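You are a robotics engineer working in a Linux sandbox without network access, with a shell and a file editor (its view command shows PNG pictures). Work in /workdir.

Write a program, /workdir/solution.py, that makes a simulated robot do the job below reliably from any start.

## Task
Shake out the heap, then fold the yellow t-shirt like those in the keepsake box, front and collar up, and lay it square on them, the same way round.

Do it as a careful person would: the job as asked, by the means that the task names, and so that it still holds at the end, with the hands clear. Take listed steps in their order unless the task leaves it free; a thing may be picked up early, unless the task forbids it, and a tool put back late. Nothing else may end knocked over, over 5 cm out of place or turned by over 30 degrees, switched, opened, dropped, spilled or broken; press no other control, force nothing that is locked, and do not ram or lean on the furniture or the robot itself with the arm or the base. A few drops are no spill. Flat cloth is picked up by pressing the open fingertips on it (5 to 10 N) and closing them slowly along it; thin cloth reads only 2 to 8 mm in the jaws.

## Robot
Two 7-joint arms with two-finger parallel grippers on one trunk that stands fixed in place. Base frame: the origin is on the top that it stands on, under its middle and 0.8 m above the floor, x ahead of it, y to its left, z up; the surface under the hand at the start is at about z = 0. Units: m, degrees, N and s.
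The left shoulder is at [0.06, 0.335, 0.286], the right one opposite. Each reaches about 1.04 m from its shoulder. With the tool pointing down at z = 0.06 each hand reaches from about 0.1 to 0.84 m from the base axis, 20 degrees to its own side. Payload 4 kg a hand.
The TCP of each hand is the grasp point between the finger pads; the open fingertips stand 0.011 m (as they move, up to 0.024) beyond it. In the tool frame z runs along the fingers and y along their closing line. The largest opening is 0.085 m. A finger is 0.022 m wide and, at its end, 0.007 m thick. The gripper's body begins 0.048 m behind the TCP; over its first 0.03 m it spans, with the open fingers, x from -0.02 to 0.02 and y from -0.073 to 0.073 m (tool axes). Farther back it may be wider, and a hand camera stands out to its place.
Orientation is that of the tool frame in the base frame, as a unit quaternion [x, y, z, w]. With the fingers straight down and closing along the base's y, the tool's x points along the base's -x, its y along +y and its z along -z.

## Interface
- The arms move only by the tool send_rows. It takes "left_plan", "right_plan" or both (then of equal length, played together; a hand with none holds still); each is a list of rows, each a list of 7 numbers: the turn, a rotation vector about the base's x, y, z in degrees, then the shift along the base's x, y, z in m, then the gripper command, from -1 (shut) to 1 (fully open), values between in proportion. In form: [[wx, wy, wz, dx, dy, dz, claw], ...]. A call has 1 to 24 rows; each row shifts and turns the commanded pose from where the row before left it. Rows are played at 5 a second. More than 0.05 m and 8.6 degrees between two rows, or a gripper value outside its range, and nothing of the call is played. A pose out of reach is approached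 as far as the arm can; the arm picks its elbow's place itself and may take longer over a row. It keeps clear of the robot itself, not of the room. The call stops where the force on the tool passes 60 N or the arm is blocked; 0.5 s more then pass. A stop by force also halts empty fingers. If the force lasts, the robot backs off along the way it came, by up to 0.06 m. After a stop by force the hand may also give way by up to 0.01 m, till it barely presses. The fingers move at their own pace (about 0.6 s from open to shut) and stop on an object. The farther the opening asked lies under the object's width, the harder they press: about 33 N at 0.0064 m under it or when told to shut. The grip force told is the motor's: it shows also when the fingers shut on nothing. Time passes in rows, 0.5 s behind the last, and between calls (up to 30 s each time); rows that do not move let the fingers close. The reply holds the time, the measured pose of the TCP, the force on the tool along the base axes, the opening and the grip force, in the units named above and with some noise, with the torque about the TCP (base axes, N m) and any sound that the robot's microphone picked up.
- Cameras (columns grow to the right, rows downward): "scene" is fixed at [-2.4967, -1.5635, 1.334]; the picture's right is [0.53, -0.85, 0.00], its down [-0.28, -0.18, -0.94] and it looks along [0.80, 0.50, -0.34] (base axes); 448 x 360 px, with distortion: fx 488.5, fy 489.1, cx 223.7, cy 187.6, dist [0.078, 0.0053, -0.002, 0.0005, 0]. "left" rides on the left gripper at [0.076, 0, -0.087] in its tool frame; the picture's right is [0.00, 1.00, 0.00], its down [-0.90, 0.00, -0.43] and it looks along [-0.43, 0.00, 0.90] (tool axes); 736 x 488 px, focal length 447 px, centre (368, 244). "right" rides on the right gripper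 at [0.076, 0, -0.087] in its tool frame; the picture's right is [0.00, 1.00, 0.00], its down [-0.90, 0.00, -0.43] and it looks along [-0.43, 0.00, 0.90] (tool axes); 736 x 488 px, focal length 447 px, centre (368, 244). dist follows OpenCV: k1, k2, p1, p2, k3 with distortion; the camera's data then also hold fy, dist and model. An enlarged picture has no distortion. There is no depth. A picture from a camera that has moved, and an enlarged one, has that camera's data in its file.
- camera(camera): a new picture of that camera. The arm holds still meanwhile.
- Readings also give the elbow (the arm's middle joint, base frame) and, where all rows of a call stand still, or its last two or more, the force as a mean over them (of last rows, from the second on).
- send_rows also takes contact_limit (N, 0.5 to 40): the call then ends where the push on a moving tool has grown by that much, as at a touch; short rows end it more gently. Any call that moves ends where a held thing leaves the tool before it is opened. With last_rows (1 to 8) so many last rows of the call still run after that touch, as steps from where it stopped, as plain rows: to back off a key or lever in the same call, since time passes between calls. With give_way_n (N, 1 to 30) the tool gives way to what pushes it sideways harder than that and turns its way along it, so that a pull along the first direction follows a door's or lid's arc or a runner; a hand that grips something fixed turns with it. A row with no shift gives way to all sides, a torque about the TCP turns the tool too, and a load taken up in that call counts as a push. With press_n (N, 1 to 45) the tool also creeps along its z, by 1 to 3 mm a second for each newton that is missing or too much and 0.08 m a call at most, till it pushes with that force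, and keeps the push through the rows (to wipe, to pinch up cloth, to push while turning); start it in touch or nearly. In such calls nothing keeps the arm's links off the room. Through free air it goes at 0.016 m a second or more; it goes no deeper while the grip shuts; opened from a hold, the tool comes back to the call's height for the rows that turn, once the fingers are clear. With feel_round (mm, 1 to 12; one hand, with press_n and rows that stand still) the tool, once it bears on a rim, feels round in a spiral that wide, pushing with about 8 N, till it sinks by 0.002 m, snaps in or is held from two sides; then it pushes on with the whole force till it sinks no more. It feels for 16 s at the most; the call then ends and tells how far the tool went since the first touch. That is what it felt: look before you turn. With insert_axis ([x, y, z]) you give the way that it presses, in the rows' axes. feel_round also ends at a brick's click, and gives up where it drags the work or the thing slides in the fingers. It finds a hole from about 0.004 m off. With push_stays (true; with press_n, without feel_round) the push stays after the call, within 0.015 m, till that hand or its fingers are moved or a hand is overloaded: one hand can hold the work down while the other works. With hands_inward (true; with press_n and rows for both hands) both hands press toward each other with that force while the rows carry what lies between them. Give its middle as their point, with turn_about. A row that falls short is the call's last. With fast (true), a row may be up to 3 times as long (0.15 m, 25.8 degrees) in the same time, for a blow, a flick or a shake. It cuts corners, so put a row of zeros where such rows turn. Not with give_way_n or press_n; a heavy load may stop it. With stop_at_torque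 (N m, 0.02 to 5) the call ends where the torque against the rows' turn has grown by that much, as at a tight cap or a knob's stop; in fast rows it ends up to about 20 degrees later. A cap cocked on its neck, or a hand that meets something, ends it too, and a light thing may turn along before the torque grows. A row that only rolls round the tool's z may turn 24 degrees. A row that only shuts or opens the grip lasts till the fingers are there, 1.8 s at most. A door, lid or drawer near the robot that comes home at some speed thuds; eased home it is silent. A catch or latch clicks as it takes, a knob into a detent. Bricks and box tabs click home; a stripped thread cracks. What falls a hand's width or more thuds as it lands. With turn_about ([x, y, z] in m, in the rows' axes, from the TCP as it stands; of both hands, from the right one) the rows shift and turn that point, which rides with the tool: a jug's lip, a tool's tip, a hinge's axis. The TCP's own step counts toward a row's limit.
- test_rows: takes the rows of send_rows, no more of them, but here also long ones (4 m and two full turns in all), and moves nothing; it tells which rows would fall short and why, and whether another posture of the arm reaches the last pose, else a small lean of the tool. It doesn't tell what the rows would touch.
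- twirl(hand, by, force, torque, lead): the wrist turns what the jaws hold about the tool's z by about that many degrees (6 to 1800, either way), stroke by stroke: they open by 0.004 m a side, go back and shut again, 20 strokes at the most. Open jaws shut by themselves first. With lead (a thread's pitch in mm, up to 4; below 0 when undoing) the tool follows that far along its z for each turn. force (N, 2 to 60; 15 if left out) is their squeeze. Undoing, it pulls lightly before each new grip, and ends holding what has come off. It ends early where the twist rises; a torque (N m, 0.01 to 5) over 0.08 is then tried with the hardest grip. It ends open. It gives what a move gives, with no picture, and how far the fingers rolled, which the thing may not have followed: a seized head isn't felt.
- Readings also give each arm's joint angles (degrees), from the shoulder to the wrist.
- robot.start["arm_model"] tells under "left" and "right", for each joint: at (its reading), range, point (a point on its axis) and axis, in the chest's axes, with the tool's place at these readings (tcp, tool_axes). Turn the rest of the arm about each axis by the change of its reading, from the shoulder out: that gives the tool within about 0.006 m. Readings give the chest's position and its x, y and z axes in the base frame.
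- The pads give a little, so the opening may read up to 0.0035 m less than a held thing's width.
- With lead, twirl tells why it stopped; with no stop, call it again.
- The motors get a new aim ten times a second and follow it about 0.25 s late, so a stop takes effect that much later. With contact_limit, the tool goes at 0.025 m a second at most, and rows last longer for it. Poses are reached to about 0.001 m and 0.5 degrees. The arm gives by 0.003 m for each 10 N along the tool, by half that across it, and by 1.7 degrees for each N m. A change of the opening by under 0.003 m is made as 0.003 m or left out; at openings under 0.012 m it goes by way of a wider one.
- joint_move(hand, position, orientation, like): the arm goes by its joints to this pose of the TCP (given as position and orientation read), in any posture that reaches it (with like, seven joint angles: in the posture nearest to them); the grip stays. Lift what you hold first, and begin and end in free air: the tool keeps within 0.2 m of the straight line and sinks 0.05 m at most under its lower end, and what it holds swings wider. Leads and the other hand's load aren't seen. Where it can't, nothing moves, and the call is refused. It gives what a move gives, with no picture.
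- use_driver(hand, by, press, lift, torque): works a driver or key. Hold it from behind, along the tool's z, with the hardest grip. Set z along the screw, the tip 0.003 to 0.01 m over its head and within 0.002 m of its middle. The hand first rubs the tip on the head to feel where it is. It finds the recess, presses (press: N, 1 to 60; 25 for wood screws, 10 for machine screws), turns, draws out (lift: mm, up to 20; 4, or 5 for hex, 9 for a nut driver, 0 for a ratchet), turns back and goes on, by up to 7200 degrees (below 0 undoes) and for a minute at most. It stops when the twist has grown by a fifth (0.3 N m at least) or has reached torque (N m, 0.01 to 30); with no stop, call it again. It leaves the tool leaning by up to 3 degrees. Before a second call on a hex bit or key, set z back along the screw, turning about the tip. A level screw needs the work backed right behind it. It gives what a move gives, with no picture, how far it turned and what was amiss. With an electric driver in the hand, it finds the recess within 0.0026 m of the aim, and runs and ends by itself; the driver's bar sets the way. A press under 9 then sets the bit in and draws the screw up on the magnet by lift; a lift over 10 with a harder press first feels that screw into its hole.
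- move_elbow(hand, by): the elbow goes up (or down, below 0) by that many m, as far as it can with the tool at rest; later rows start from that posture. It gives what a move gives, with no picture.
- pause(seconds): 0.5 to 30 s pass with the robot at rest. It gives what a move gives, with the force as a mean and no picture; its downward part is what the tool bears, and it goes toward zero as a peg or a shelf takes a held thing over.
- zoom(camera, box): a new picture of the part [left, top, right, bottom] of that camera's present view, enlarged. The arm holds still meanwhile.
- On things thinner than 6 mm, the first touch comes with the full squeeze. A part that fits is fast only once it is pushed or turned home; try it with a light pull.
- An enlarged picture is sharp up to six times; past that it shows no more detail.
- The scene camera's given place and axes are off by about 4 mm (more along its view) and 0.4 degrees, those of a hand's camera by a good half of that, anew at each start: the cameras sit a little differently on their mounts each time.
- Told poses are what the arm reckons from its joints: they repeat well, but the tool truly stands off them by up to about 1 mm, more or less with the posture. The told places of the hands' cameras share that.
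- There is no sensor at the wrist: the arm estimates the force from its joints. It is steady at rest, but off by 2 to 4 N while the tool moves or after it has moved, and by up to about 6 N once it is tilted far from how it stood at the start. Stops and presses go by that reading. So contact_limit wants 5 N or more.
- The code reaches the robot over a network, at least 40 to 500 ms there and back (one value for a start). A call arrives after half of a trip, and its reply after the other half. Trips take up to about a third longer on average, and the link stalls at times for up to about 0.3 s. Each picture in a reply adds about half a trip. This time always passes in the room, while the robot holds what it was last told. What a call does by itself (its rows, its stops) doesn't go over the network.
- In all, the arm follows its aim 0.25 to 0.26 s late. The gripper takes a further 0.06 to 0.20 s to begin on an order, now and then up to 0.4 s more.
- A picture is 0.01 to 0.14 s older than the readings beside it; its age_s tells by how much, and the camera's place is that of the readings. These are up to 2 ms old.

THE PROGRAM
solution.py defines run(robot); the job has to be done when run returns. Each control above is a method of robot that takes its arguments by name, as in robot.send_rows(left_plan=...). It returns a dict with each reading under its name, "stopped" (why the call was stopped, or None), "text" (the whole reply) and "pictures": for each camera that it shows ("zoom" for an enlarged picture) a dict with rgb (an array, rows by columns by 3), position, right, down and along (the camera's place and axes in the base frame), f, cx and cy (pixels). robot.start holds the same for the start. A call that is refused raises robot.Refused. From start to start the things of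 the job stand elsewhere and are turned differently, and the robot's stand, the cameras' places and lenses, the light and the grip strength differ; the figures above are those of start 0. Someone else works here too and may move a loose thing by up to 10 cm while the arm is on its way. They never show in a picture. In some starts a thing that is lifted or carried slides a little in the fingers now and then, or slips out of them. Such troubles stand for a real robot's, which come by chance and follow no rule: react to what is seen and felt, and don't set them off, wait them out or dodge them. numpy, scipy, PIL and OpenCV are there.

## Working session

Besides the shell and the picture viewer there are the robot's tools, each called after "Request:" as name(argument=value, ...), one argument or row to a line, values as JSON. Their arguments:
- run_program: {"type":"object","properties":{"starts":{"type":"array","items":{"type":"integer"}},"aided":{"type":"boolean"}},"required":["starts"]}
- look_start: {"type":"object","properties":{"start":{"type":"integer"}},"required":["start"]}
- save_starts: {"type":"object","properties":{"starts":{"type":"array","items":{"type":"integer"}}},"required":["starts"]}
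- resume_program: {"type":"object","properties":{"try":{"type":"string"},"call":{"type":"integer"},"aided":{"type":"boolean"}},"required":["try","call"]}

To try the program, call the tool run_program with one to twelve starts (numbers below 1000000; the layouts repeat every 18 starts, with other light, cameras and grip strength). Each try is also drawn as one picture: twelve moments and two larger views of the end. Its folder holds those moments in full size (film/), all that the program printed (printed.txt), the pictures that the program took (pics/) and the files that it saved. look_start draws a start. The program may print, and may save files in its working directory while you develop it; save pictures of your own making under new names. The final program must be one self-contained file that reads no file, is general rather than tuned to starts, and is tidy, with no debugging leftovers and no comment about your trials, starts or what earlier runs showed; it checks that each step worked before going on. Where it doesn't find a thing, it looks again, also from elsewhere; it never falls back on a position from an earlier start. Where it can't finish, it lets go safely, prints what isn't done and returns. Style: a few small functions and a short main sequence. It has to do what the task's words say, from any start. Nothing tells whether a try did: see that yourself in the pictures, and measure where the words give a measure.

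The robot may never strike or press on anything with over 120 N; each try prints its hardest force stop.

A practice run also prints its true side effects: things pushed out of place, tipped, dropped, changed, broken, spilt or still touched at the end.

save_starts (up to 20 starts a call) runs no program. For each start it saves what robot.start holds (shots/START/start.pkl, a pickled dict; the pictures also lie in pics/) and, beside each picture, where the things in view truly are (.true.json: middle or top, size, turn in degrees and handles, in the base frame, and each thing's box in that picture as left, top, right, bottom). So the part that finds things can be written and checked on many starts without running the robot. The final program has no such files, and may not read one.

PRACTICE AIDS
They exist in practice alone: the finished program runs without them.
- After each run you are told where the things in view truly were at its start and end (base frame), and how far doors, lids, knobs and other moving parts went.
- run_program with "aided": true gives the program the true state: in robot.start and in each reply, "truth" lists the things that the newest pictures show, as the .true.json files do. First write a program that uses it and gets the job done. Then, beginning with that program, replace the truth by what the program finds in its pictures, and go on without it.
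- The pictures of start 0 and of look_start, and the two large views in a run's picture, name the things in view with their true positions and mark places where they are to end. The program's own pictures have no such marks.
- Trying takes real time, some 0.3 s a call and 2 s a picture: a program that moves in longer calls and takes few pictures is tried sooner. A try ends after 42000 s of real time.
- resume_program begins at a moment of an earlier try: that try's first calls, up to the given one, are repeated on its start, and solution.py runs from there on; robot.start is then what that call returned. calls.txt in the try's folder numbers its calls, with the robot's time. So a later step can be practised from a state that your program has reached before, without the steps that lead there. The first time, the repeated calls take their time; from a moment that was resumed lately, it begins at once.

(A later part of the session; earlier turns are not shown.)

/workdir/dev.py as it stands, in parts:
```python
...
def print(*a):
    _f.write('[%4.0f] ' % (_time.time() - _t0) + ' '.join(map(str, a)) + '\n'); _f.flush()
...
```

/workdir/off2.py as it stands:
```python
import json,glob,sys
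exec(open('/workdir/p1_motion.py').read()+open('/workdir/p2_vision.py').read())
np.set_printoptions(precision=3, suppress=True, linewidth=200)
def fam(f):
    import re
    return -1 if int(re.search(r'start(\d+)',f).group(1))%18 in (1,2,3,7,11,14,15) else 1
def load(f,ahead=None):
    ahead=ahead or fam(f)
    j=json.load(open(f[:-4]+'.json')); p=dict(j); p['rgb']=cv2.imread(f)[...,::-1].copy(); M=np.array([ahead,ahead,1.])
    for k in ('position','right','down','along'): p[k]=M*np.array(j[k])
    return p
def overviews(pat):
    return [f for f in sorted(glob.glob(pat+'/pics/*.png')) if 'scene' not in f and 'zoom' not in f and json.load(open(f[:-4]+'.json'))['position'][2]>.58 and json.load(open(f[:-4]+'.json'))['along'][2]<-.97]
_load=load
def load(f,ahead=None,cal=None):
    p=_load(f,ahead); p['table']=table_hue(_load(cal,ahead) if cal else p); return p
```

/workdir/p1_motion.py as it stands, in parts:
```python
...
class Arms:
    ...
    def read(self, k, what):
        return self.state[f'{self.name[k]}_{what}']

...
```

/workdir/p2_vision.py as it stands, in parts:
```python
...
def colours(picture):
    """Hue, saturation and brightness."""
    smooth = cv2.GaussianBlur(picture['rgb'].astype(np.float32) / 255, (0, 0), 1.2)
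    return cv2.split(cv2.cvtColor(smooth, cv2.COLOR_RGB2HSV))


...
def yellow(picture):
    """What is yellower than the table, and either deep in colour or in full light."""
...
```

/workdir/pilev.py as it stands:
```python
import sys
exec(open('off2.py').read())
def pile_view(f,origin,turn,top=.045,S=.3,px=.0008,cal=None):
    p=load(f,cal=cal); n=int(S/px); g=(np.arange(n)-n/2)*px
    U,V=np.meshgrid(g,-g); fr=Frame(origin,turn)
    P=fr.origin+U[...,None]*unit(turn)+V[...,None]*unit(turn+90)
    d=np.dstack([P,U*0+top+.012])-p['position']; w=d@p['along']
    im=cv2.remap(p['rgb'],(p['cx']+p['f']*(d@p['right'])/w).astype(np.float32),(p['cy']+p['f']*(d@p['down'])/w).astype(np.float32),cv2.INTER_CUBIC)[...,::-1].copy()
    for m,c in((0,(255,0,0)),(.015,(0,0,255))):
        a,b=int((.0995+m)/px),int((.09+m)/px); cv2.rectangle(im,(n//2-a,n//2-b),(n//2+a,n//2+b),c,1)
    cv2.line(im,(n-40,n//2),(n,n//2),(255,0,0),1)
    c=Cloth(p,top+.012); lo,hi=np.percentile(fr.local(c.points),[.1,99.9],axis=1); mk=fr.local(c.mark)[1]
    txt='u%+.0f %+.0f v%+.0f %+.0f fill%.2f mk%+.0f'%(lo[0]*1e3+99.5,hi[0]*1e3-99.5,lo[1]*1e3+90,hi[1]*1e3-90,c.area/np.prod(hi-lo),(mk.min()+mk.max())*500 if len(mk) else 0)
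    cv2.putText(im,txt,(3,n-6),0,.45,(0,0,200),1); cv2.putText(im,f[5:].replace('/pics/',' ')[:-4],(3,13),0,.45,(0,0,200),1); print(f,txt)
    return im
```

```bash
cd /workdir && cat p3_steps.py
```

```text
# ---------------------------------------------------------------- getting about and finding things

def beside(arms, k):
    """A high place from where the hand can pass round the outside of its own shoulder."""
    return pose(arms.shoulder[k][0] + .24, .48 * k, .36, 0)


def by_the_box(arms, place):
    return place[1] > .36 and place[0] < arms.shoulder[NEAR][0] + .23


def leave_box(arms):
    if by_the_box(arms, arms.pose(NEAR)):
        arms.path({NEAR: beside(arms, NEAR)})


def ready(arms):
    """Take up the posture that every step begins from: elbows high, and no joint near its end."""
    leave_box(arms)
    arms.path({k: pose(arms.shoulder[k][0] + .39, .27 * k, .28, 0) for k in BOTH}, sure=False)
    for k in BOTH:
        arms.posture(k, HOME[arms.ahead])


def turn_round(arms):
    """Swing both arms up over their shoulders to the table behind the robot."""
    arms.face(-1)
    for k in BOTH:
        for angles in ([0, 0, 0, 40, 0, 40, 0], [0, 0, -90, 30, 0, 40, 0], [0, 0, -160, 40, 0, 60, 0], HOME[-1]):
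            arms.posture(k, angles)


def find_box(arms):
    """Look on both sides of the robot for the folded shirts, and turn so that they lie on the left."""
    arms.path({k: pose(.38, .33 * k, .33, 0) for k in BOTH}, {k: beside(arms, k) for k in BOTH})
    for x, y in ((0, .55), (.1, .62), (-.08, .65), (.16, .52)):
        arms.path({k: eye_pose([x, y * k, .5], 0) for k in BOTH}, sure=False)
        left, right = (find_pile(arms.look(k)) for k in BOTH)
        if left or right:
            break
    arms.path({k: beside(arms, k) for k in BOTH})
    ready(arms)
    if not (left or right):
        raise Failed('the folded shirts in the box were not found')
    pile = left or Frame(-right.origin, wrap(right.turn + 180), right.width, right.length)
    if abs(pile.turn) > 35:
        raise Failed('the collars in the box point a way that the hands cannot lay')
    if not left:
        turn_round(arms)
    return pile


def over_pile(pile, dx=0., dy=0.):
    return eye_pose([*(pile.origin + [dx - .04, dy + .03]), .45], 0)


def measure_pile(arms, pile):
    """The pile's present place and height, from two views."""
    arms.path({NEAR: beside(arms, NEAR)})
    eyes, seen = [], []
    for offset in ((0, .08), (0, -.04), (.09, 0), (.09, .12), (-.06, .14), (-.06, .02)):
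        arms.path({NEAR: over_pile(pile, *offset)}, sure=False)
        picture = arms.look(NEAR)
        found = find_pile(picture)
        if found:
            eyes.append(picture['position'])
            seen.append(found)
        if len(seen) == 2:
            break
    arms.path({NEAR: beside(arms, NEAR)})
    if len(seen) < 2:
        raise Failed('the folded shirts in the box are no longer in view')
    rim = crossing(eyes, [np.r_[s.origin, s.top] - eye for s, eye in zip(seen, eyes)])
    return Frame(rim[:2], *np.mean([[s.turn, s.width, s.length] for s in seen], axis=0), rim[2] + .012)


def overview(arms, y=.07):
    """Take the hands out of the way and look down on the work area."""
    arms.gap = {k: OPEN for k in BOTH}
    leave_box(arms)
    arms.path({FAR: eye_pose([.26, y, .62], 90), NEAR: pose(arms.shoulder[NEAR][0] + .36, .46, .23, 0)})
    picture = arms.look(FAR)
    ready(arms)
    return picture


def find_shirt(arms, pile):
    """The yellow shirt, wherever it lies: in the work area, on the box, or out on the far side."""
    least = .4 * pile.width * pile.length
    cloth = Cloth(overview(arms), .006)
    if cloth.area < least or cloth.points[:, 1].max() > .4:
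        arms.path({NEAR: beside(arms, NEAR)}, {NEAR: over_pile(pile, .03, -.03)})
        cloth = max(cloth, Cloth(arms.look(NEAR), .05), key=lambda c: c.area)
        ready(arms)
    if cloth.area < least:
        cloth = Cloth(overview(arms, -.12), .006)
    if cloth.area < least:
        raise Failed('the yellow shirt was not found')
    return cloth


def carry(arms, hands, way, step=.03, **options):
    """Take both hands through the places of the way; hands(*place) gives their poses."""
    arms.path(*[hands(*place) for place in way], step=step, **options)


def put_down(arms):
    """Bring both hands back to the work area, and trail out on the table whatever is still held."""
    keeper = next((k for k in BOTH if arms.holds(k)), None)
    release(arms, [k for k in BOTH if k != keeper], .05)
    for k in sorted(BOTH, key=lambda k: (k == keeper, k)):
        here = arms.pose(k)
        way = [moved(here, max(0, (.39 if k == keeper else .3) - here[2]))]
        if by_the_box(arms, here):
            way.append(np.r_[arms.shoulder[NEAR][0] + .25, .45, .39, here[3:]])
        way.append(pose(.28, .07 - .12 * k, .39, 0) if k == keeper else pose(.34, .42 * k, .3, 0))
        arms.path(*[{k: arms.roomy(k, p, False)} for p in way], sure=False)
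    if keeper:
        arms.path({keeper: arms.roomy(keeper, pose(.26, .07 + .12 * keeper, .04, 0), False)}, sure=False)
        release(arms, [keeper], .05)


# ---------------------------------------------------------------- shaking out

def hook(arms, k, z):
    """Where one hand holds up the shirt for the other."""
    return arms.roomy(k, pose(.305, .03 - .02 * k, z, -75 * k, unit(-75 * k) * 60), False)


def side_view(k, x, y=.197):
    return pose(x, .03 + y * k, .25, -90 * k, (0, -90 * k))


def abreast(arms, span, heading, inward, y):
    """The poses of both hands holding the shirt stretched between them."""
    def hands(x, z, back=0., slack=0.):
        return {k: arms.roomy(k, pose(x, y + k * (span - slack) / 2, z, -heading * k, (-back, -inward * k)), False) for k in BOTH}
    return hands


def lay(arms, hands, start, drop, way, back=0., slack=0.):
    """Lower the hanging shirt at start while drawing it away from the robot (way 1) or toward it (-1), and let go."""
    end = start + way * (drop - .02)
    carry(arms, hands, [(start, drop + .012), (end - way * .55 * drop, .6 * drop - .018),
                        (end - way * .03, .042, back, slack), (end, .017, back, slack)], .035)
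    release(arms, BOTH)


def handhold(cloth, pile, limit):
    """Where to pick the shirt up: by the wearer's right shoulder, if that can be told, it comes to lie front up."""
    wish = cloth.points.mean(0) + [.05, 0]
    if cloth.front_up:
        wish = cloth.mark.mean(0) + [.07, .07]
    elif cloth.area > 2.8 * pile.width * pile.length:
        wish += [.05, -.13]
    return inside(cloth, np.minimum(wish, [limit - .1, 1]))


def lift(arms, spot):
    """Pick the shirt up at this spot with the near hand."""
    above = arms.roomy(NEAR, pose(*spot, .06, bearing(spot - arms.shoulder[NEAR][:2])))
    if by_the_box(arms, spot):
        arms.path({NEAR: beside(arms, NEAR)})
    arms.path({FAR: side_view(FAR, .45, max(.197, .25 - spot[1]))})
    hover(arms, {NEAR: above}, .05)
    arms.path({NEAR: moved(above, tip_drop(above, .05) - .062)}, contact_limit=8, sure=False)
    pinch(arms, {NEAR: moved(arms.pose(NEAR), -tip_drop(above, .05))})
    way = [above + [.04, 0, .1, 0, 0, 0]]
    if by_the_box(arms, spot):
        way = [moved(above, .32), beside(arms, NEAR) + [.01, -.02, .11, 0, 35, 15]]
    arms.path(*[{NEAR: p} for p in way + [hook(arms, NEAR, .53)]])


def take_lowest(arms, k):
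    """Shake the hanging shirt and take its lowest end with the free hand k; return how far apart the hands then are."""
    for height in (.53, .44, .61, .53):
        arms.gap[k] = OPEN
        arms.path({k: side_view(k, .45), -k: hook(arms, -k, height)})
        arms.shake([-k], .09)
        pictures = []
        for x in (.45, .32):
            arms.path({k: side_view(k, x)})
            pictures.append(arms.look(k))
        end = lowest_point(pictures, arms.pose(-k)[:3])
        if end is None or norm((end - arms.pose(-k)[:3])[:2]) > .14 or not .12 < height - end[2] < .48:
            continue
        holder = moved(arms.pose(-k), .22 - end[2])
        grasp = arms.roomy(k, pose(end[0], end[1] - .02 * k, .228, -90 * k, (0, -90 * k)), False)
        arms.path({k: moved(grasp, back=.12), -k: holder}, {k: grasp, -k: holder})
        arms.jaws([k], 0, 4)
        if arms.holds(k):
            return norm((arms.pose(NEAR) - arms.pose(FAR))[:3])
    raise Failed('the lowest end of the shirt was not caught')


def open_by_corners(arms, pile, limit):
    """Pass the shirt from hand to hand by its lowest end till it is held by opposite corners, and lay it out."""
    for k in (FAR, NEAR) * 3:
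        span = take_lowest(arms, k)
        if span > 1.76 * pile.length and max(arms.read(hand, 'finger_gap') for hand in BOTH) < THIN:
            hands = abreast(arms, span - .035, 60, 50, .06)
            start = min(limit - .07, .41)
            arms.path(hands(start - .04, .345))
            return lay(arms, hands, start, .2, -1)
        arms.path(abreast(arms, .6 * span - .03, 60, 50, .03)(.3, .405))
        arms.jaws([-k], OPEN, 2)
    raise Failed('the shirt stayed tangled')


def open_by_sleeves(arms, cloth, pile, limit):
    """Lift the shirt by both sleeves, shake it and lay it with the hem toward the robot."""
    spots = {}
    for k, end in sleeve_ends(cloth, pile).items():
        inward = bearing(inside(cloth, end, .04) - end)
        spots[k] = arms.roomy(k, pose(*(end + .014 * unit(inward)), 0, wrap(inward + 70 * k, 180) - 70 * k))
    hover(arms, spots, .04)
    pinch(arms, spots)
    hands = abreast(arms, norm((spots[NEAR] - spots[FAR])[:2]) - .027, 90, 35, .06)
    arms.path({k: moved(p, .1) for k, p in spots.items()}, hands(.28, .4, 0, .1))
    arms.shake(BOTH, .08)
    arms.path(hands(.28, .4))
    arms.shake(BOTH, .07, 1)
    lay(arms, hands, min(limit - .33, .17), .25, 1, 20, .07)


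def shake_out(arms, cloth, pile, limit):
    lift(arms, handhold(cloth, pile, limit))
    open_by_corners(arms, pile, limit)
    open_by_sleeves(arms, find_shirt(arms, pile), pile, limit)


def lay_by_hem(arms, cloth, shirt, limit):
    """Lift the shirt by both hem corners, shake it and draw it out flat with the collar far."""
    inset = shirt.width / 2 - .036
    u, v = shirt.local(cloth.points)
    spots = {k: arms.roomy(k, pose(*shirt.at(extent(u, v, k * inset)[0] + .017, k * inset), 0, shirt.turn, -10 * unit(shirt.turn)))
             for k in BOTH}
    hover(arms, spots, .03)
    pinch(arms, spots)
    end = np.clip(limit - .36, .09, .135)

    def hands(x, z, lean):
        return {k: arms.roomy(k, pose(x, .045 + k * (inset + .006), z, 0, (lean, 0))) for k in BOTH}
    carry(arms, hands, [(end + .1, .13, -10), (.38, .42, 30)], .045)
    arms.shake(BOTH, .09)
    carry(arms, hands, [(end + .37, .365, 15)], .03)
    carry(arms, hands, [(end + .33, .32, 10), (end + .19, .19, 0), (end + .05, .052, -10), (end + .02, .016, -13), (end, .008, -15)])
    release(arms, BOTH)


# ---------------------------------------------------------------- folding

def fold_in_half(arms, cloth, shirt, pile, limit):
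    """Lift the flat shirt at both side seams and lay it down again with its lower half underneath."""
    fold = shirt.length - pile.length + .001
    sides = extent(*shirt.local(cloth.points)[::-1], fold - .03)
    source = Frame(shirt.at(fold, sides.mean()), shirt.turn)
    target = Frame([min(limit - .215, .28), .06 if arms.ahead > 0 else .16], 0)

    def hands(frame, u, z, pull=.005):
        inset = np.ptp(sides) / 2 - .018 + pull
        return {k: arms.roomy(k, pose(*frame.at(u, k * inset), z, frame.turn - 90 * k), False) for k in BOTH}
    hover(arms, hands(source, 0, 0, 0), .03)
    pinch(arms, hands(source, 0, 0, 0))
    carry(arms, hands, [(source, .02, .027), (source, .07, .1), (source, .12, .215), (target, .17, .215)], .035)
    carry(arms, hands, [(target, .17, .197), (target, .145, .162), (target, .05, .052), (target, .015, .023), (target, 0, .009)], .035)
    release(arms, BOTH)


def take_side_fold(arms, cloth, pile):
    """Pinch up the line of the far side fold through all layers; return the frame on its middle."""
    half = near_edge(cloth, 0)
    if not cloth.front_up or abs(half.length - pile.length - .005) > .02 or half.width < 1.5 * pile.width:
        raise Failed('the shirt did not fold in half neatly')
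    line = np.ptp(half.local(cloth.mark)[1]) / 4 + half.local(cloth.mark)[1].min() / 2 + .002 - pile.width / 2
    ends = {NEAR: .015, FAR: extent(*half.local(cloth.points), line)[1] - .021}
    spots = {k: pose(*half.at(ends[k], line), 0, half.turn, 8 * k * unit(half.turn)) for k in BOTH}
    hover(arms, spots, .04)
    pinch(arms, spots, {NEAR: .0015, FAR: .004})
    middle = (ends[NEAR] + ends[FAR]) / 2
    return Frame(half.at(middle, line), half.turn, length=ends[FAR] - ends[NEAR]), middle - half.length / 2


def lay_on_pile(arms, ridge, offset, pile):
    """Carry the shirt round to the pile and lay it there in an S, which folds both sides under."""
    edge, span, column = pile.width / 2, ridge.length + .004, arms.shoulder[NEAR][:2]

    def hands(at, z, turn, toward, lean, tilt=0.):
        near = pose(*(at - unit(turn) * span / 2), z + tilt, turn, unit(turn) * 8)
        while norm(moved(near, back=.33)[:3] - arms.shoulder[NEAR]) < .275:
            near += [*(.00013 * unit(turn)), 0, 0, *unit(turn)]
        far = pose(*(at + unit(turn) * span / 2 - unit(toward) * .004 * np.sin(np.radians(lean))), z, turn, unit(toward) * lean)
        return {NEAR: near, FAR: far}

    def over(v, z, toward, lean, u=0., tilt=0.):
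        far = pile.at(offset + u + span / 2, v) - column
        clear = bearing(far) + np.degrees(np.arcsin(min(.95, .128 / norm(far))))       # the far hand passes the near arm's column
        return pile.at(offset + .004 + u, v), pile.top + z, pile.turn, max(toward, clear * (z < .3)), lean, tilt
    carry(arms, hands, [(ridge.at(0, .012), .027, ridge.turn, 180, 8), (ridge.at(0, .03), .33, ridge.turn, 130, 30),
                        (column + [.27, -.05], .385, 0, 100, 60), (column + [.19, .15], .385, 0, 102, 75),
                        over(-.01, .335, 112, 75, .1), over(-.06, .315, 122, 75)], .045)
    arms.robot.pause(seconds=2)
    carry(arms, hands, [over(-.04, .284, 120, 76, .006, .008), over(edge + .013, edge + .055, 108, 85, .008, .016)], .012)
    carry(arms, hands, [over(edge - .012, edge + .051, 110, 82, .008, .016), over(.04, .108, 114, 76, .005, .009), over(-.025, .044, 122, 62),
                        over(.032 - edge, .025, 128, 55), over(.021 - edge, .015, 130, 52)], .015, sure=False)
    release(arms, BOTH)
    arms.gap = {k: OPEN for k in BOTH}
    arms.path({FAR: pose(column[0] + .26, .15, .25, 0, (0, 30)), NEAR: over_pile(pile)}, sure=False)


def fold(arms, cloth, shirt, pile, limit):
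    """Fold the flat shirt and lay it on the pile; return what is wrong with it there, if anything."""
    fold_in_half(arms, cloth, shirt, pile, limit)
    pile = measure_pile(arms, pile)
    lay_on_pile(arms, *take_side_fold(arms, find_shirt(arms, pile), pile), pile)
    return fault(arms.look(NEAR), pile)


# ---------------------------------------------------------------- the job

def work(arms, pile):
    """Look at the shirt and do what it needs next, till it lies neatly on the pile."""
    limit = free_limit(overview(arms))
    hem_lays = None
    while arms.state['t'] < PATIENCE:
        try:
            cloth = find_shirt(arms, pile)
            shirt = None if hem_lays is None else find_hem(cloth, pile)
            if shirt and hem_lays and cloth.front_up and lies_flat(cloth, shirt):
                hem_lays = 0
                amiss = fold(arms, cloth, shirt, pile, limit)
                if not amiss or arms.state['t'] > PATIENCE / 2:
                    return amiss
                print('Doing it again, because', amiss)
            elif shirt and hem_lays < (3 if cloth.front_up else 1):
                hem_lays += 1
                lay_by_hem(arms, cloth, shirt, limit)
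            else:
                hem_lays = 0
                shake_out(arms, cloth, pile, limit)
        except Failed as why:
            print('Trying again, because', why)
            put_down(arms)
    return 'it would not lie flat and fold neatly'


def run(robot):
    arms = Arms(robot)
    try:
        amiss = work(arms, find_box(arms))
    except (Failed, robot.Refused) as why:
        amiss = why
        put_down(arms)
    print(f'Not done: the yellow t-shirt is not neatly folded on the pile, because {amiss}.' if amiss
          else 'The yellow t-shirt lies folded on the pile.')
```

```bash
cd /workdir; cat dev.py d0.py d2.py; cat sumr.sh; cat diag2.py; ls runs | tail -30
```

```text
# ---- development hooks
import time as _time
_f = open('log.txt', 'w'); _t0 = _time.time()
def print(*a):
    _f.write('[%4.0f] ' % (_time.time() - _t0) + ' '.join(map(str, a)) + '\n'); _f.flush()
np.set_printoptions(precision=3, suppress=True, linewidth=200)
def show(s, tag=''):
    print(tag, 't', s.state['t'], *[f"{k:+d}:{s.pose(k)[:3]}{s.pose(k)[3:].round().astype(int)} F{s.flip*s.read(k,'contact_force')} gap{s.read(k,'finger_gap')} e{s.read(k,'elbow')[2]:.2f} q{np.round(s.read(k,'joint angles')).astype(int).tolist()}".replace('  ',' ') for k in BOTH])
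_path = Arms.path
def _p(s, *ways, **kw):
    import sys
    fr = sys._getframe(1); tag = '%s:%d' % (fr.f_code.co_name, fr.f_lineno)
    try:
        _path(s, *ways, **kw); show(s, tag + (' STOP ' + str(s.state['stopped']) if s.state['stopped'] else ''))
        if 'out of reach' in s.state['text'] or 'leant' in s.state['text']: print('>> SHORT', tag, [l[:230] for l in s.state['text'].split('\n') if 'out of reach' in l or 'leant' in l])
    except Failed as e:
        show(s, tag + ' FAILED ' + str(e)); print('   goal', ways[-1], [l for l in s.state['text'].split('\n') if not l.startswith(('left_', 'right_', 't:', 'chest'))])
        if not globals().get('DRY'): raise
Arms.path = _p
_look = Arms.look
def _l(s, k):
    p = _look(s, k)
    if p['position'][2] > .58 or (k == NEAR and p['position'][1] > .45 and p['along'][2] < -.97):
        X, Y = np.meshgrid(np.arange(0, .56, .002), np.arange(0, .56, .002)); z = .005
        if p['position'][2] > .58: X = X - .02; Y = Y - .22
        else: X = X * .6 + p['position'][0] - .13; Y = Y * .6 + p['position'][1] - .2; z = .055
        d = np.dstack([X, Y, X * 0 + z]) - p['position']; w = d @ p['along']
        im = cv2.remap(p['rgb'], (p['cx'] + p['f'] * (d @ p['right']) / w).astype(np.float32), (p['cy'] + p['f'] * (d @ p['down']) / w).astype(np.float32), cv2.INTER_LINEAR)
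        if yellow(dict(p, rgb=im)).sum() > 2000: cv2.imwrite('top%04d.png' % s.state['t'], im[::-1, :, ::-1])
    return p
Arms.look = _l
def _trace(name, fmt):
    f = globals()[name]
    def g(*a, **k):
        r = f(*a, **k); print('>>', name, fmt(r)); return r
    globals()[name] = g
_fr = lambda r: r and np.r_[r.origin, r.turn, r.width, r.length, r.top]
for _n in ('find_hem', 'measure_pile', 'find_box', 'near_edge'): _trace(_n, _fr)
for _n in ('lies_flat', 'roughness', 'fault', 'take_lowest', 'lowest_point', 'free_limit', 'sleeve_ends', 'inside'): _trace(_n, lambda r: r)
_jaws = Arms.jaws
def _j(s, hands, gap, *a, **k):
    _jaws(s, hands, gap, *a, **k); print('>> jaws', gap, [(h, s.read(h, 'finger_gap'), s.read(h, 'contact_force')[2]) for h in hands], s.state['stopped'])
Arms.jaws = _j
PATIENCE = 400
_fault = fault
def fault(*a):
    _fault(*a)
PATIENCE = 1100
_fault = fault
_n = []
def fault(*a):
    _n.append(_fault(*a))
    return 'forced' if len(_n) == 1 else None
_work = work
_find = find_shirt
def find_shirt(arms, pile):
    if arms.state['t'] > 640: arms.state['t'] = 2000; raise Failed('dev time is up')
    return _find(arms, pile)
#!/bin/bash
# sumr.sh RUN : compact story of each start
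for d in runs/$1_start*; do echo "=== ${d#runs/} $(grep -o 'e0\.[0-9]*' $d/log.txt | sort | head -1)"; ./lg.sh $d/log.txt | grep -E '>>|FAILED|again|Not done|folded on' | grep -vE '>> (inside|near_edge|lowest_point \[|jaws \.0|find_box|free_limit|sleeve_ends)' | sed -E 's/^\[[0-9]*\] //; s/>> //; s/\(-?1,0?([.0-9]*),[-.0-9]*\)/\1/g; s/jaws 0 //; s/\] None/]/; s/(take_lowest .[0-9]{3})[0-9]*/\1/; s/take_lowest/span/; s/ t [0-9.]* \+1.*//; s/find_hem/hem/; s/measure_pile/pile/' | cut -c1-150 | tr '\n' ' '; echo; done
# the view after each diagonal lay (with the sleeve picks) and the one after the sleeve lay
exec(open('off2.py').read())
import re
def top(p):
    X,Y=np.meshgrid(np.arange(165)*.003+.02,.33-np.arange(165)*.003); dd=np.dstack([X,Y,X*0+.005])-p['position']; w=dd@p['along']
    return cv2.remap(cv2.GaussianBlur(p['rgb'],(0,0),.7),(p['cx']+p['f']*(dd@p['right'])/w).astype(np.float32),(p['cy']+p['f']*(dd@p['down'])/w).astype(np.float32),cv2.INTER_LINEAR)[...,::-1].copy()
ims=[]; skip=int(sys.argv[1])
for d in [x for a in sys.argv[2:] for x in sorted(glob.glob('runs/'+a))]:
    L=open(d+'/log.txt').read().split('\n'); ov=sorted(overviews(d),key=lambda f:int(f.split('/')[-1].split('_')[0])); n=-1; m=0
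    for i,l in enumerate(L):
        if ' overview:' in l: n+=1
        if '>> sleeve_ends' in l and n+1<len(ov):
            m+=1
            if m<=skip and not d.endswith('200'): continue
            im=top(load(ov[n]))
            for e,c in zip(re.findall(r'array\(\[([^\]]*)\]',l),((255,0,0),(0,0,255))):
                e=[float(x) for x in e.split(',')]; cv2.circle(im,(int((e[0]-.02)/.003),int((.33-e[1])/.003)),3,c,-1)
            cv2.putText(im,d.split('start')[1]+':%d'%m,(2,11),0,.4,(0,0,200)); ims.append(np.pad(np.hstack([im,top(load(ov[n+1]))]),((0,3),(0,8),(0,0))))
n=4; ims+=[ims[0]*0]*(-len(ims)%n)
cv2.imwrite('my/a.png',np.vstack([np.hstack(ims[i:i+n]) for i in range(0,len(ims),n)]))
027_start11
027_start13
027_start14
027_start3
027_start7
027_start9
028_start2
028_start5
029_start110
029_start112
029_start114
029_start115
029_start116
029_start117
029_start118
029_start119
029_start122
029_start123
030_start116
031_start116
032_start200
032_start201
032_start202
032_start203
032_start204
032_start205
032_start207
032_start208
032_start209
032_start213
```

```bash
cd /workdir && cat off2.py lays.py gaps.py tops.py; nproc; free -g
```

```text
import json,glob,sys
exec(open('/workdir/p1_motion.py').read()+open('/workdir/p2_vision.py').read())
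np.set_printoptions(precision=3, suppress=True, linewidth=200)
def fam(f):
    import re
    return -1 if int(re.search(r'start(\d+)',f).group(1))%18 in (1,2,3,7,11,14,15) else 1
def load(f,ahead=None):
    ahead=ahead or fam(f)
    j=json.load(open(f[:-4]+'.json')); p=dict(j); p['rgb']=cv2.imread(f)[...,::-1].copy(); M=np.array([ahead,ahead,1.])
    for k in ('position','right','down','along'): p[k]=M*np.array(j[k])
    return p
def overviews(pat):
    return [f for f in sorted(glob.glob(pat+'/pics/*.png')) if 'scene' not in f and 'zoom' not in f and json.load(open(f[:-4]+'.json'))['position'][2]>.58 and json.load(open(f[:-4]+'.json'))['along'][2]<-.97]
_load=load
def load(f,ahead=None,cal=None):
    p=_load(f,ahead); p['table']=table_hue(_load(cal,ahead) if cal else p); return p
# every lay on the pile in these runs: picture + edge numbers
exec(open('pilev.py').read())
import re
def lays(d):
    near='left' if fam(d)>0 else 'right'
    fs=[f for f in sorted(glob.glob(d+'/pics/*_%s.png'%near),key=lambda f:int(f.split('/')[-1].split('_')[0])) if '/000_' not in f]
    seen=[]; out=[]
    for f in fs:
        j=json.load(open(f[:-4]+'.json'))
        if j['along'][2]>-.95: continue
        p=load(f,cal=fs[0]); pl=find_pile(p)
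        if pl and Cloth(p,.05).area<.01: seen.append((p['position'],pl)); fresh=True
        elif len(seen)>=2 and fresh and Cloth(p,.05).area>.01:
            S=seen[-2:]; rim=crossing([e for e,s in S],[np.r_[s.origin,s.top]-e for e,s in S])
            out.append((f,fs[0],Frame(rim[:2],*np.mean([[s.turn,s.width,s.length] for e,s in S],axis=0),rim[2]+.012))); fresh=False
    return out
if __name__=='__main__':
    ims=[]
    for d in [x for a in sys.argv[1:] for x in sorted(glob.glob('runs/'+a))]:
        for f,cal,pl in lays(d):
            ims.append(pile_view(f,pl.origin,pl.turn,pl.top,S=.27,px=.0009,cal=cal)); p=load(f,cal=cal); c=Cloth(p,pl.top+.012); u,v=pl.local(c.points)
            try: print('    +v',[int(1e3*extent(v,u,x)[1]) for x in (-.08,-.05,0,.05)],'-v',[int(1e3*extent(v,u,x)[0]) for x in (-.08,0,.05)],'rough %.2f'%roughness(p,pl),fault(p,pl))
            except Failed: pass
    n=min(4,len(ims)); ims+=[ims[0]*0]*(-len(ims)%n)
    cv2.imwrite('my/a.png',np.vstack([np.hstack(ims[i:i+n]) for i in range(0,len(ims),n)]))
import sys,glob,re
for d in [x for a in sys.argv[1:] for x in sorted(glob.glob('runs/'+a))]:
    L=open(d+'/log.txt').read().split('\n'); on=False
    for l in L:
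        if '>> measure_pile' in l: on=True; s=d[5:].replace('start','')
        elif on and '>> jaws 0 ' in l: s+=' P'+' '.join('%s%.0f/%.0fN'%('NF'[a=='-1'],float(b)*1e4,float(c)) for a,b,c in re.findall(r'\((-?1), ([\d.]+), ([-\d.]+)\)',l))
        elif on and re.match(r'\[ *\d+\] pinch',l) and ' P' not in s: s+=' press'+'/'.join('%.0f'%float(f.split()[-1]) for f in re.findall(r'F\[([^\]]*)\]',l))
        elif on and re.match(r'\[ *\d+\] carry',l): s+=' | '+' '.join('%.0f'%(float(g)*1e4) for g in re.findall(r'gap([\d.]+)',l))
        elif on and '>> fault' in l: print(s,l.split('fault')[1]); on=False
import sys,glob,cv2,numpy as np
# tops.py RUN width [starts]: one row of top views per start (first view left out)
w=int(sys.argv[2]); rows=[]
ds=[f'runs/{sys.argv[1]}_start{s}' for s in sys.argv[3:]] or sorted(glob.glob(f'runs/{sys.argv[1]}_start*'))
for d in ds:
    r=[]
    for f in sorted(glob.glob(d+'/top*.png'))[2:]:
        i=cv2.resize(cv2.imread(f),(w,w),interpolation=cv2.INTER_AREA); cv2.putText(i,d.split('start')[1]+':'+f[-7:-4],(2,11),0,.38,(0,0,255)); r.append(i)
    if r: rows.append(np.hstack(r[-8:]))
W=max(r.shape[1] for r in rows)
cv2.imwrite('my/a.png',np.vstack([np.pad(r,((0,0),(0,W-r.shape[1]),(0,0))) for r in rows]))
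2
               total        used        free      shared  buff/cache   available
Mem:               3           0           3           0           0           3
Swap:              0           0           0
```

```bash
cd /workdir && python3 diag2.py 0 '032*' && python3 -c "
import cv2;print(cv2.imread('my/a.png').shape)"
```

```text
(1344, 1352, 3)
```

View /workdir/my/a.png

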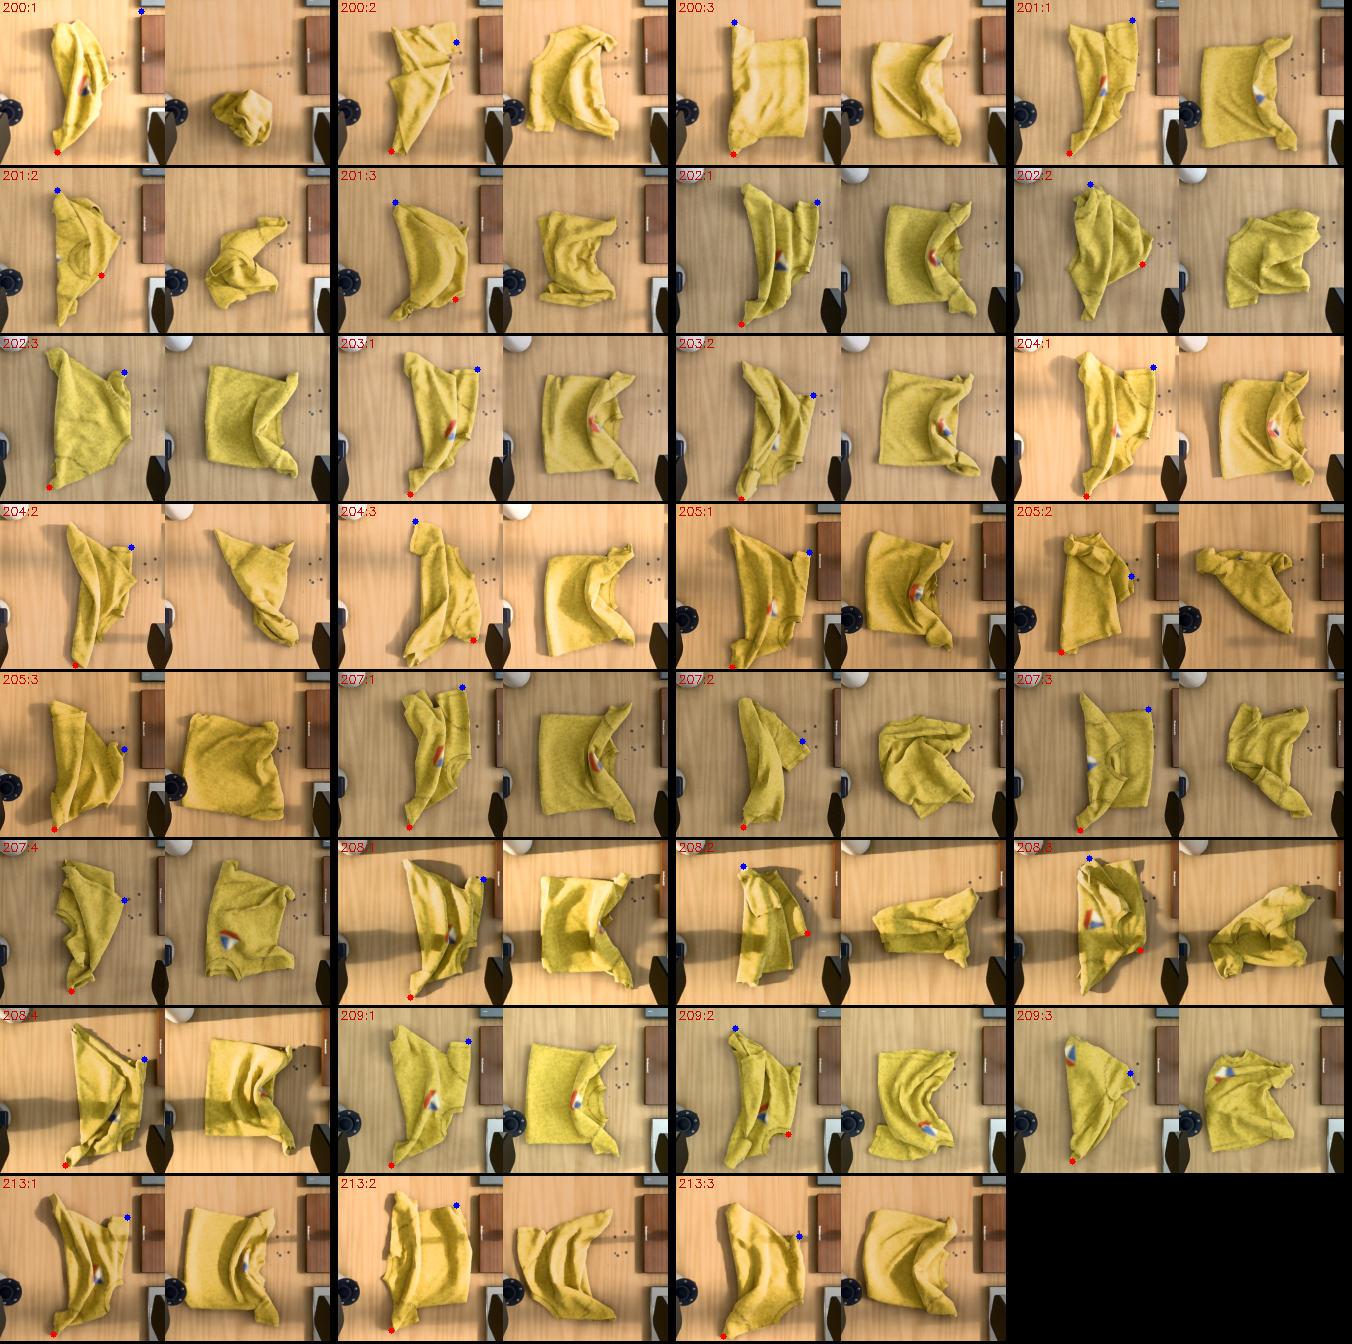

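```bash
cd /workdir && python3 gaps.py '032*' '029*' '027*' | cut -c1-200; python3 lays.py '032*'
```

```text
032_200 press11/10 PN68/10N F61/8N | 65 44 | 65 44 | 65 44  its collar is not in the middle
032_201 press11/9 PN84/9N F76/6N | 48 72 | 48 68 | 48 48  None
032_202 press10/8 PN79/9N F76/6N | 40 61 | 40 61 | 40 58  it is creased
032_203 press9/8 PN61/8N F65/6N | 46 49 | 46 49 | 46 46  it is creased
032_203 press7/11 PN46/7N F65/9N | 46 46 | 46 46 | 46 42  it is not the shape of the others
032_204 press10/10 PN40/5N F64/5N | 40 52 | 40 48 | 36 48  it is creased
032_205 press12/7 PN84/12N F28/7N PF28/11N PF31/17N | 31 31 | 31 31 | 31 31  it is creased
032_207 press12/10 PN37/8N F69/7N | 37 60 | 37 60 | 37 48  it is not square on the pile
032_208 press9/10 PN60/7N F72/8N | 60 64 | 60 60 | 60 60  it is not square on the pile
032_209 press14/10 PN31/7N F41/11N PF48/14N | 31 41 | 31 41 | 31 41  it is not the shape of the others
032_213 press13/8 PN62/10N F62/6N | 59 51 | 59 35 | 59 35  None
029_112 press11/10 PN43/7N F80/9N | 43 48 | 43 48 | 41 48  None
029_114 press11/6 PN65/10N F80/4N | 60 41 | 60 41 | 60 36  None
029_115 press13/7 PN60/8N F60/3N | 53 47 | 53 45 | 25 45  None
029_116 press8/6 PN73/6N F44/5N PF65/9N | 31 57 | 31 57 | 31 57  it is not square on the pile
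029_117 press8/8 PN85/6N F64/8N | 40 52 | 40 48 | 40 48  None
029_119 press9/9 PN71/9N F75/9N | 68 61 | 68 54 | 65 54  None
029_122 press10/9 PN61/11N F32/7N PF76/12N | 47 40 | 47 40 | 47 40  it is not square on the pile
027_1 press9/11 PN33/7N F68/9N PN59/15N | 33 59 | 33 59 | 33 55  None
027_11 press9/10 PN45/9N F67/10N | 45 25 | 45 25 | 45 25  it is not square on the pile
027_13 press10/9 PN75/11N F85/7N | 67 65 | 67 40 | 67 35  None
027_3 press12/5 PN35/12N F72/2N PN45/16N | 40 35 | 40 35 | 40 35  None
027_7 press10/7 PN53/9N F46/9N PF68/13N | 30 49 | 30 49 | 30 46  None
027_9 press8/11 PN45/8N F73/9N | 39 64 | 39 59 | 39 53  its front does not show
runs/032_start200/pics/353_right.png u+8 +6 v+6 +11 fill0.93 mk-7
    +v [99, 101, 100, 99] -v [-80, -82, -84] rough 0.12 its collar is not in the middle
runs/032_start201/pics/145_right.png u-1 -2 v+5 +2 fill0.92 mk-6
    +v [82, 85, 88, 91] -v [-81, -82, -85] rough 0.06 None
runs/032_start202/pics/137_left.png u+1 -3 v+1 -11 fill0.89 mk-4
    +v [66, 75, 71, 77] -v [-84, -86, -84] rough 0.12 it is creased
runs/032_start203/pics/135_left.png u+6 +2 v+0 +4 fill0.87 mk-5
    +v [63, 81, 86, 95] -v [-87, -87, -87] rough 0.16 it is creased
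runs/032_start203/pics/258_left.png u-8 +12 v+4 +1 fill0.84 mk-6
    +v [62, 73, 89, 91] -v [-81, -85, -86] rough 0.08 it is not the shape of the others
runs/032_start204/pics/138_left.png u+2 +11 v+5 +3 fill0.88 mk+1
    +v [68, 85, 87, 89] -v [-84, -84, -86] rough 0.13 it is creased
runs/032_start207/pics/138_left.png u+9 +17 v+8 +17 fill0.88 mk-0
    +v [73, 96, 104, 104] -v [-78, -80, -81] rough 0.08 it is not square on the pile
runs/032_start208/pics/137_left.png u+7 +16 v-7 +6 fill0.87 mk-10
    +v [88, 95, 96, 88] -v [-86, -93, -98] rough 0.08 it is not square on the pile
runs/032_start213/pics/145_right.png u+3 +13 v+4 +8 fill0.90 mk-2
    +v [83, 98, 97, 90] -v [-85, -81, -83] rough 0.09 None
```

View /workdir/my/a.png

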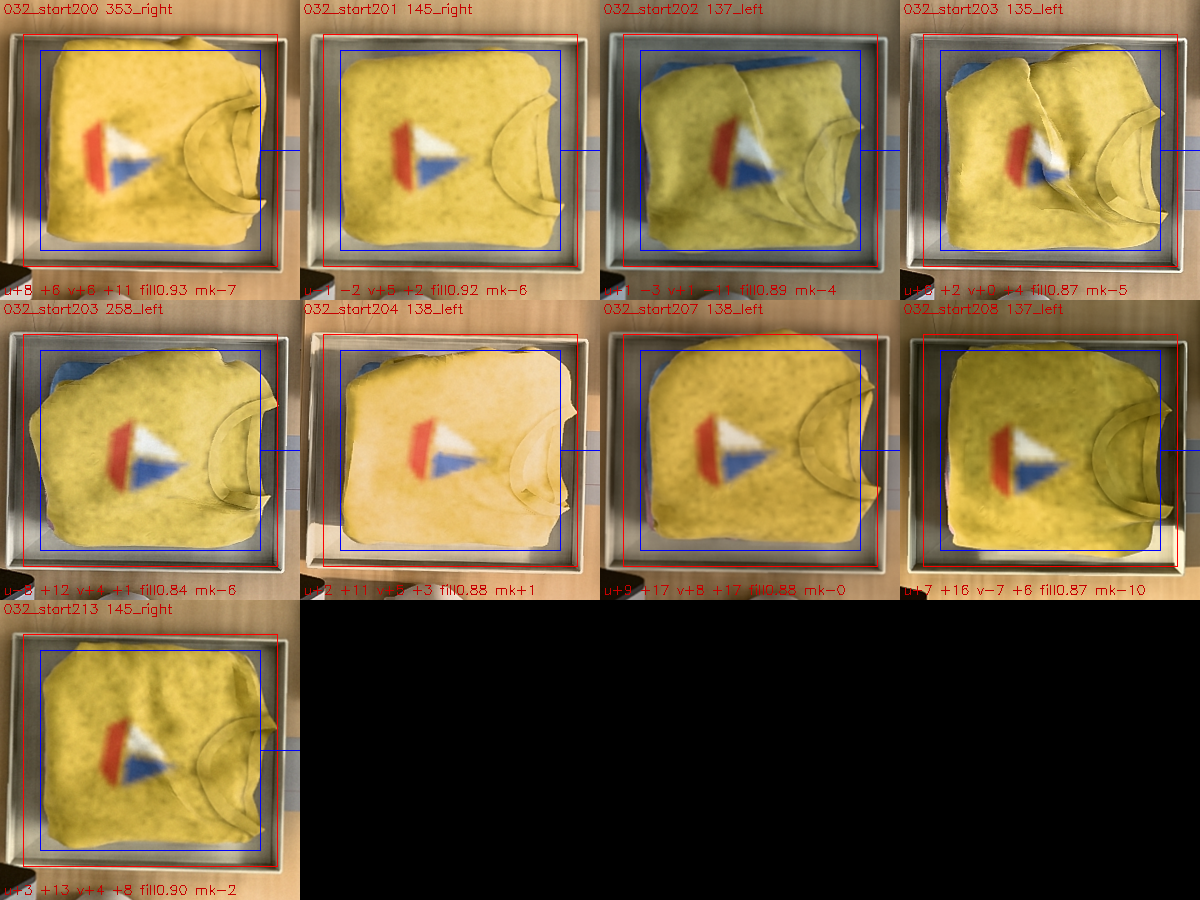

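```bash
cd /workdir && cat > segchk.py <<'E'
exec(open('off2.py').read())
f=sorted(overviews('runs/032_start200'),key=lambda f:int(f.split('/')[-1].split('_')[0]))
first=sorted(glob.glob('runs/032_start200/pics/*_'+f[2].split('_')[-1]))
cal=[x for x in first if '/000_' not in x][0]
p=load(f[2],cal=cal); h,s,v=colours(p); y=yellow(p)
print(p['table'])
a=p['rgb'][...,::-1].copy(); b=a.copy(); b[y]=(255,0,0)
c=cv2.applyColorMap(np.clip((h-25)*8,0,255).astype(np.uint8),cv2.COLORMAP_JET); d=cv2.applyColorMap((s*255).astype(np.uint8),cv2.COLORMAP_JET)
cv2.imwrite('my/a.png',cv2.resize(np.vstack([np.hstack([a,b]),np.hstack([c,d])]),None,fx=.7,fy=.7))
E
python3 segchk.py
```

```text
31.328356
```

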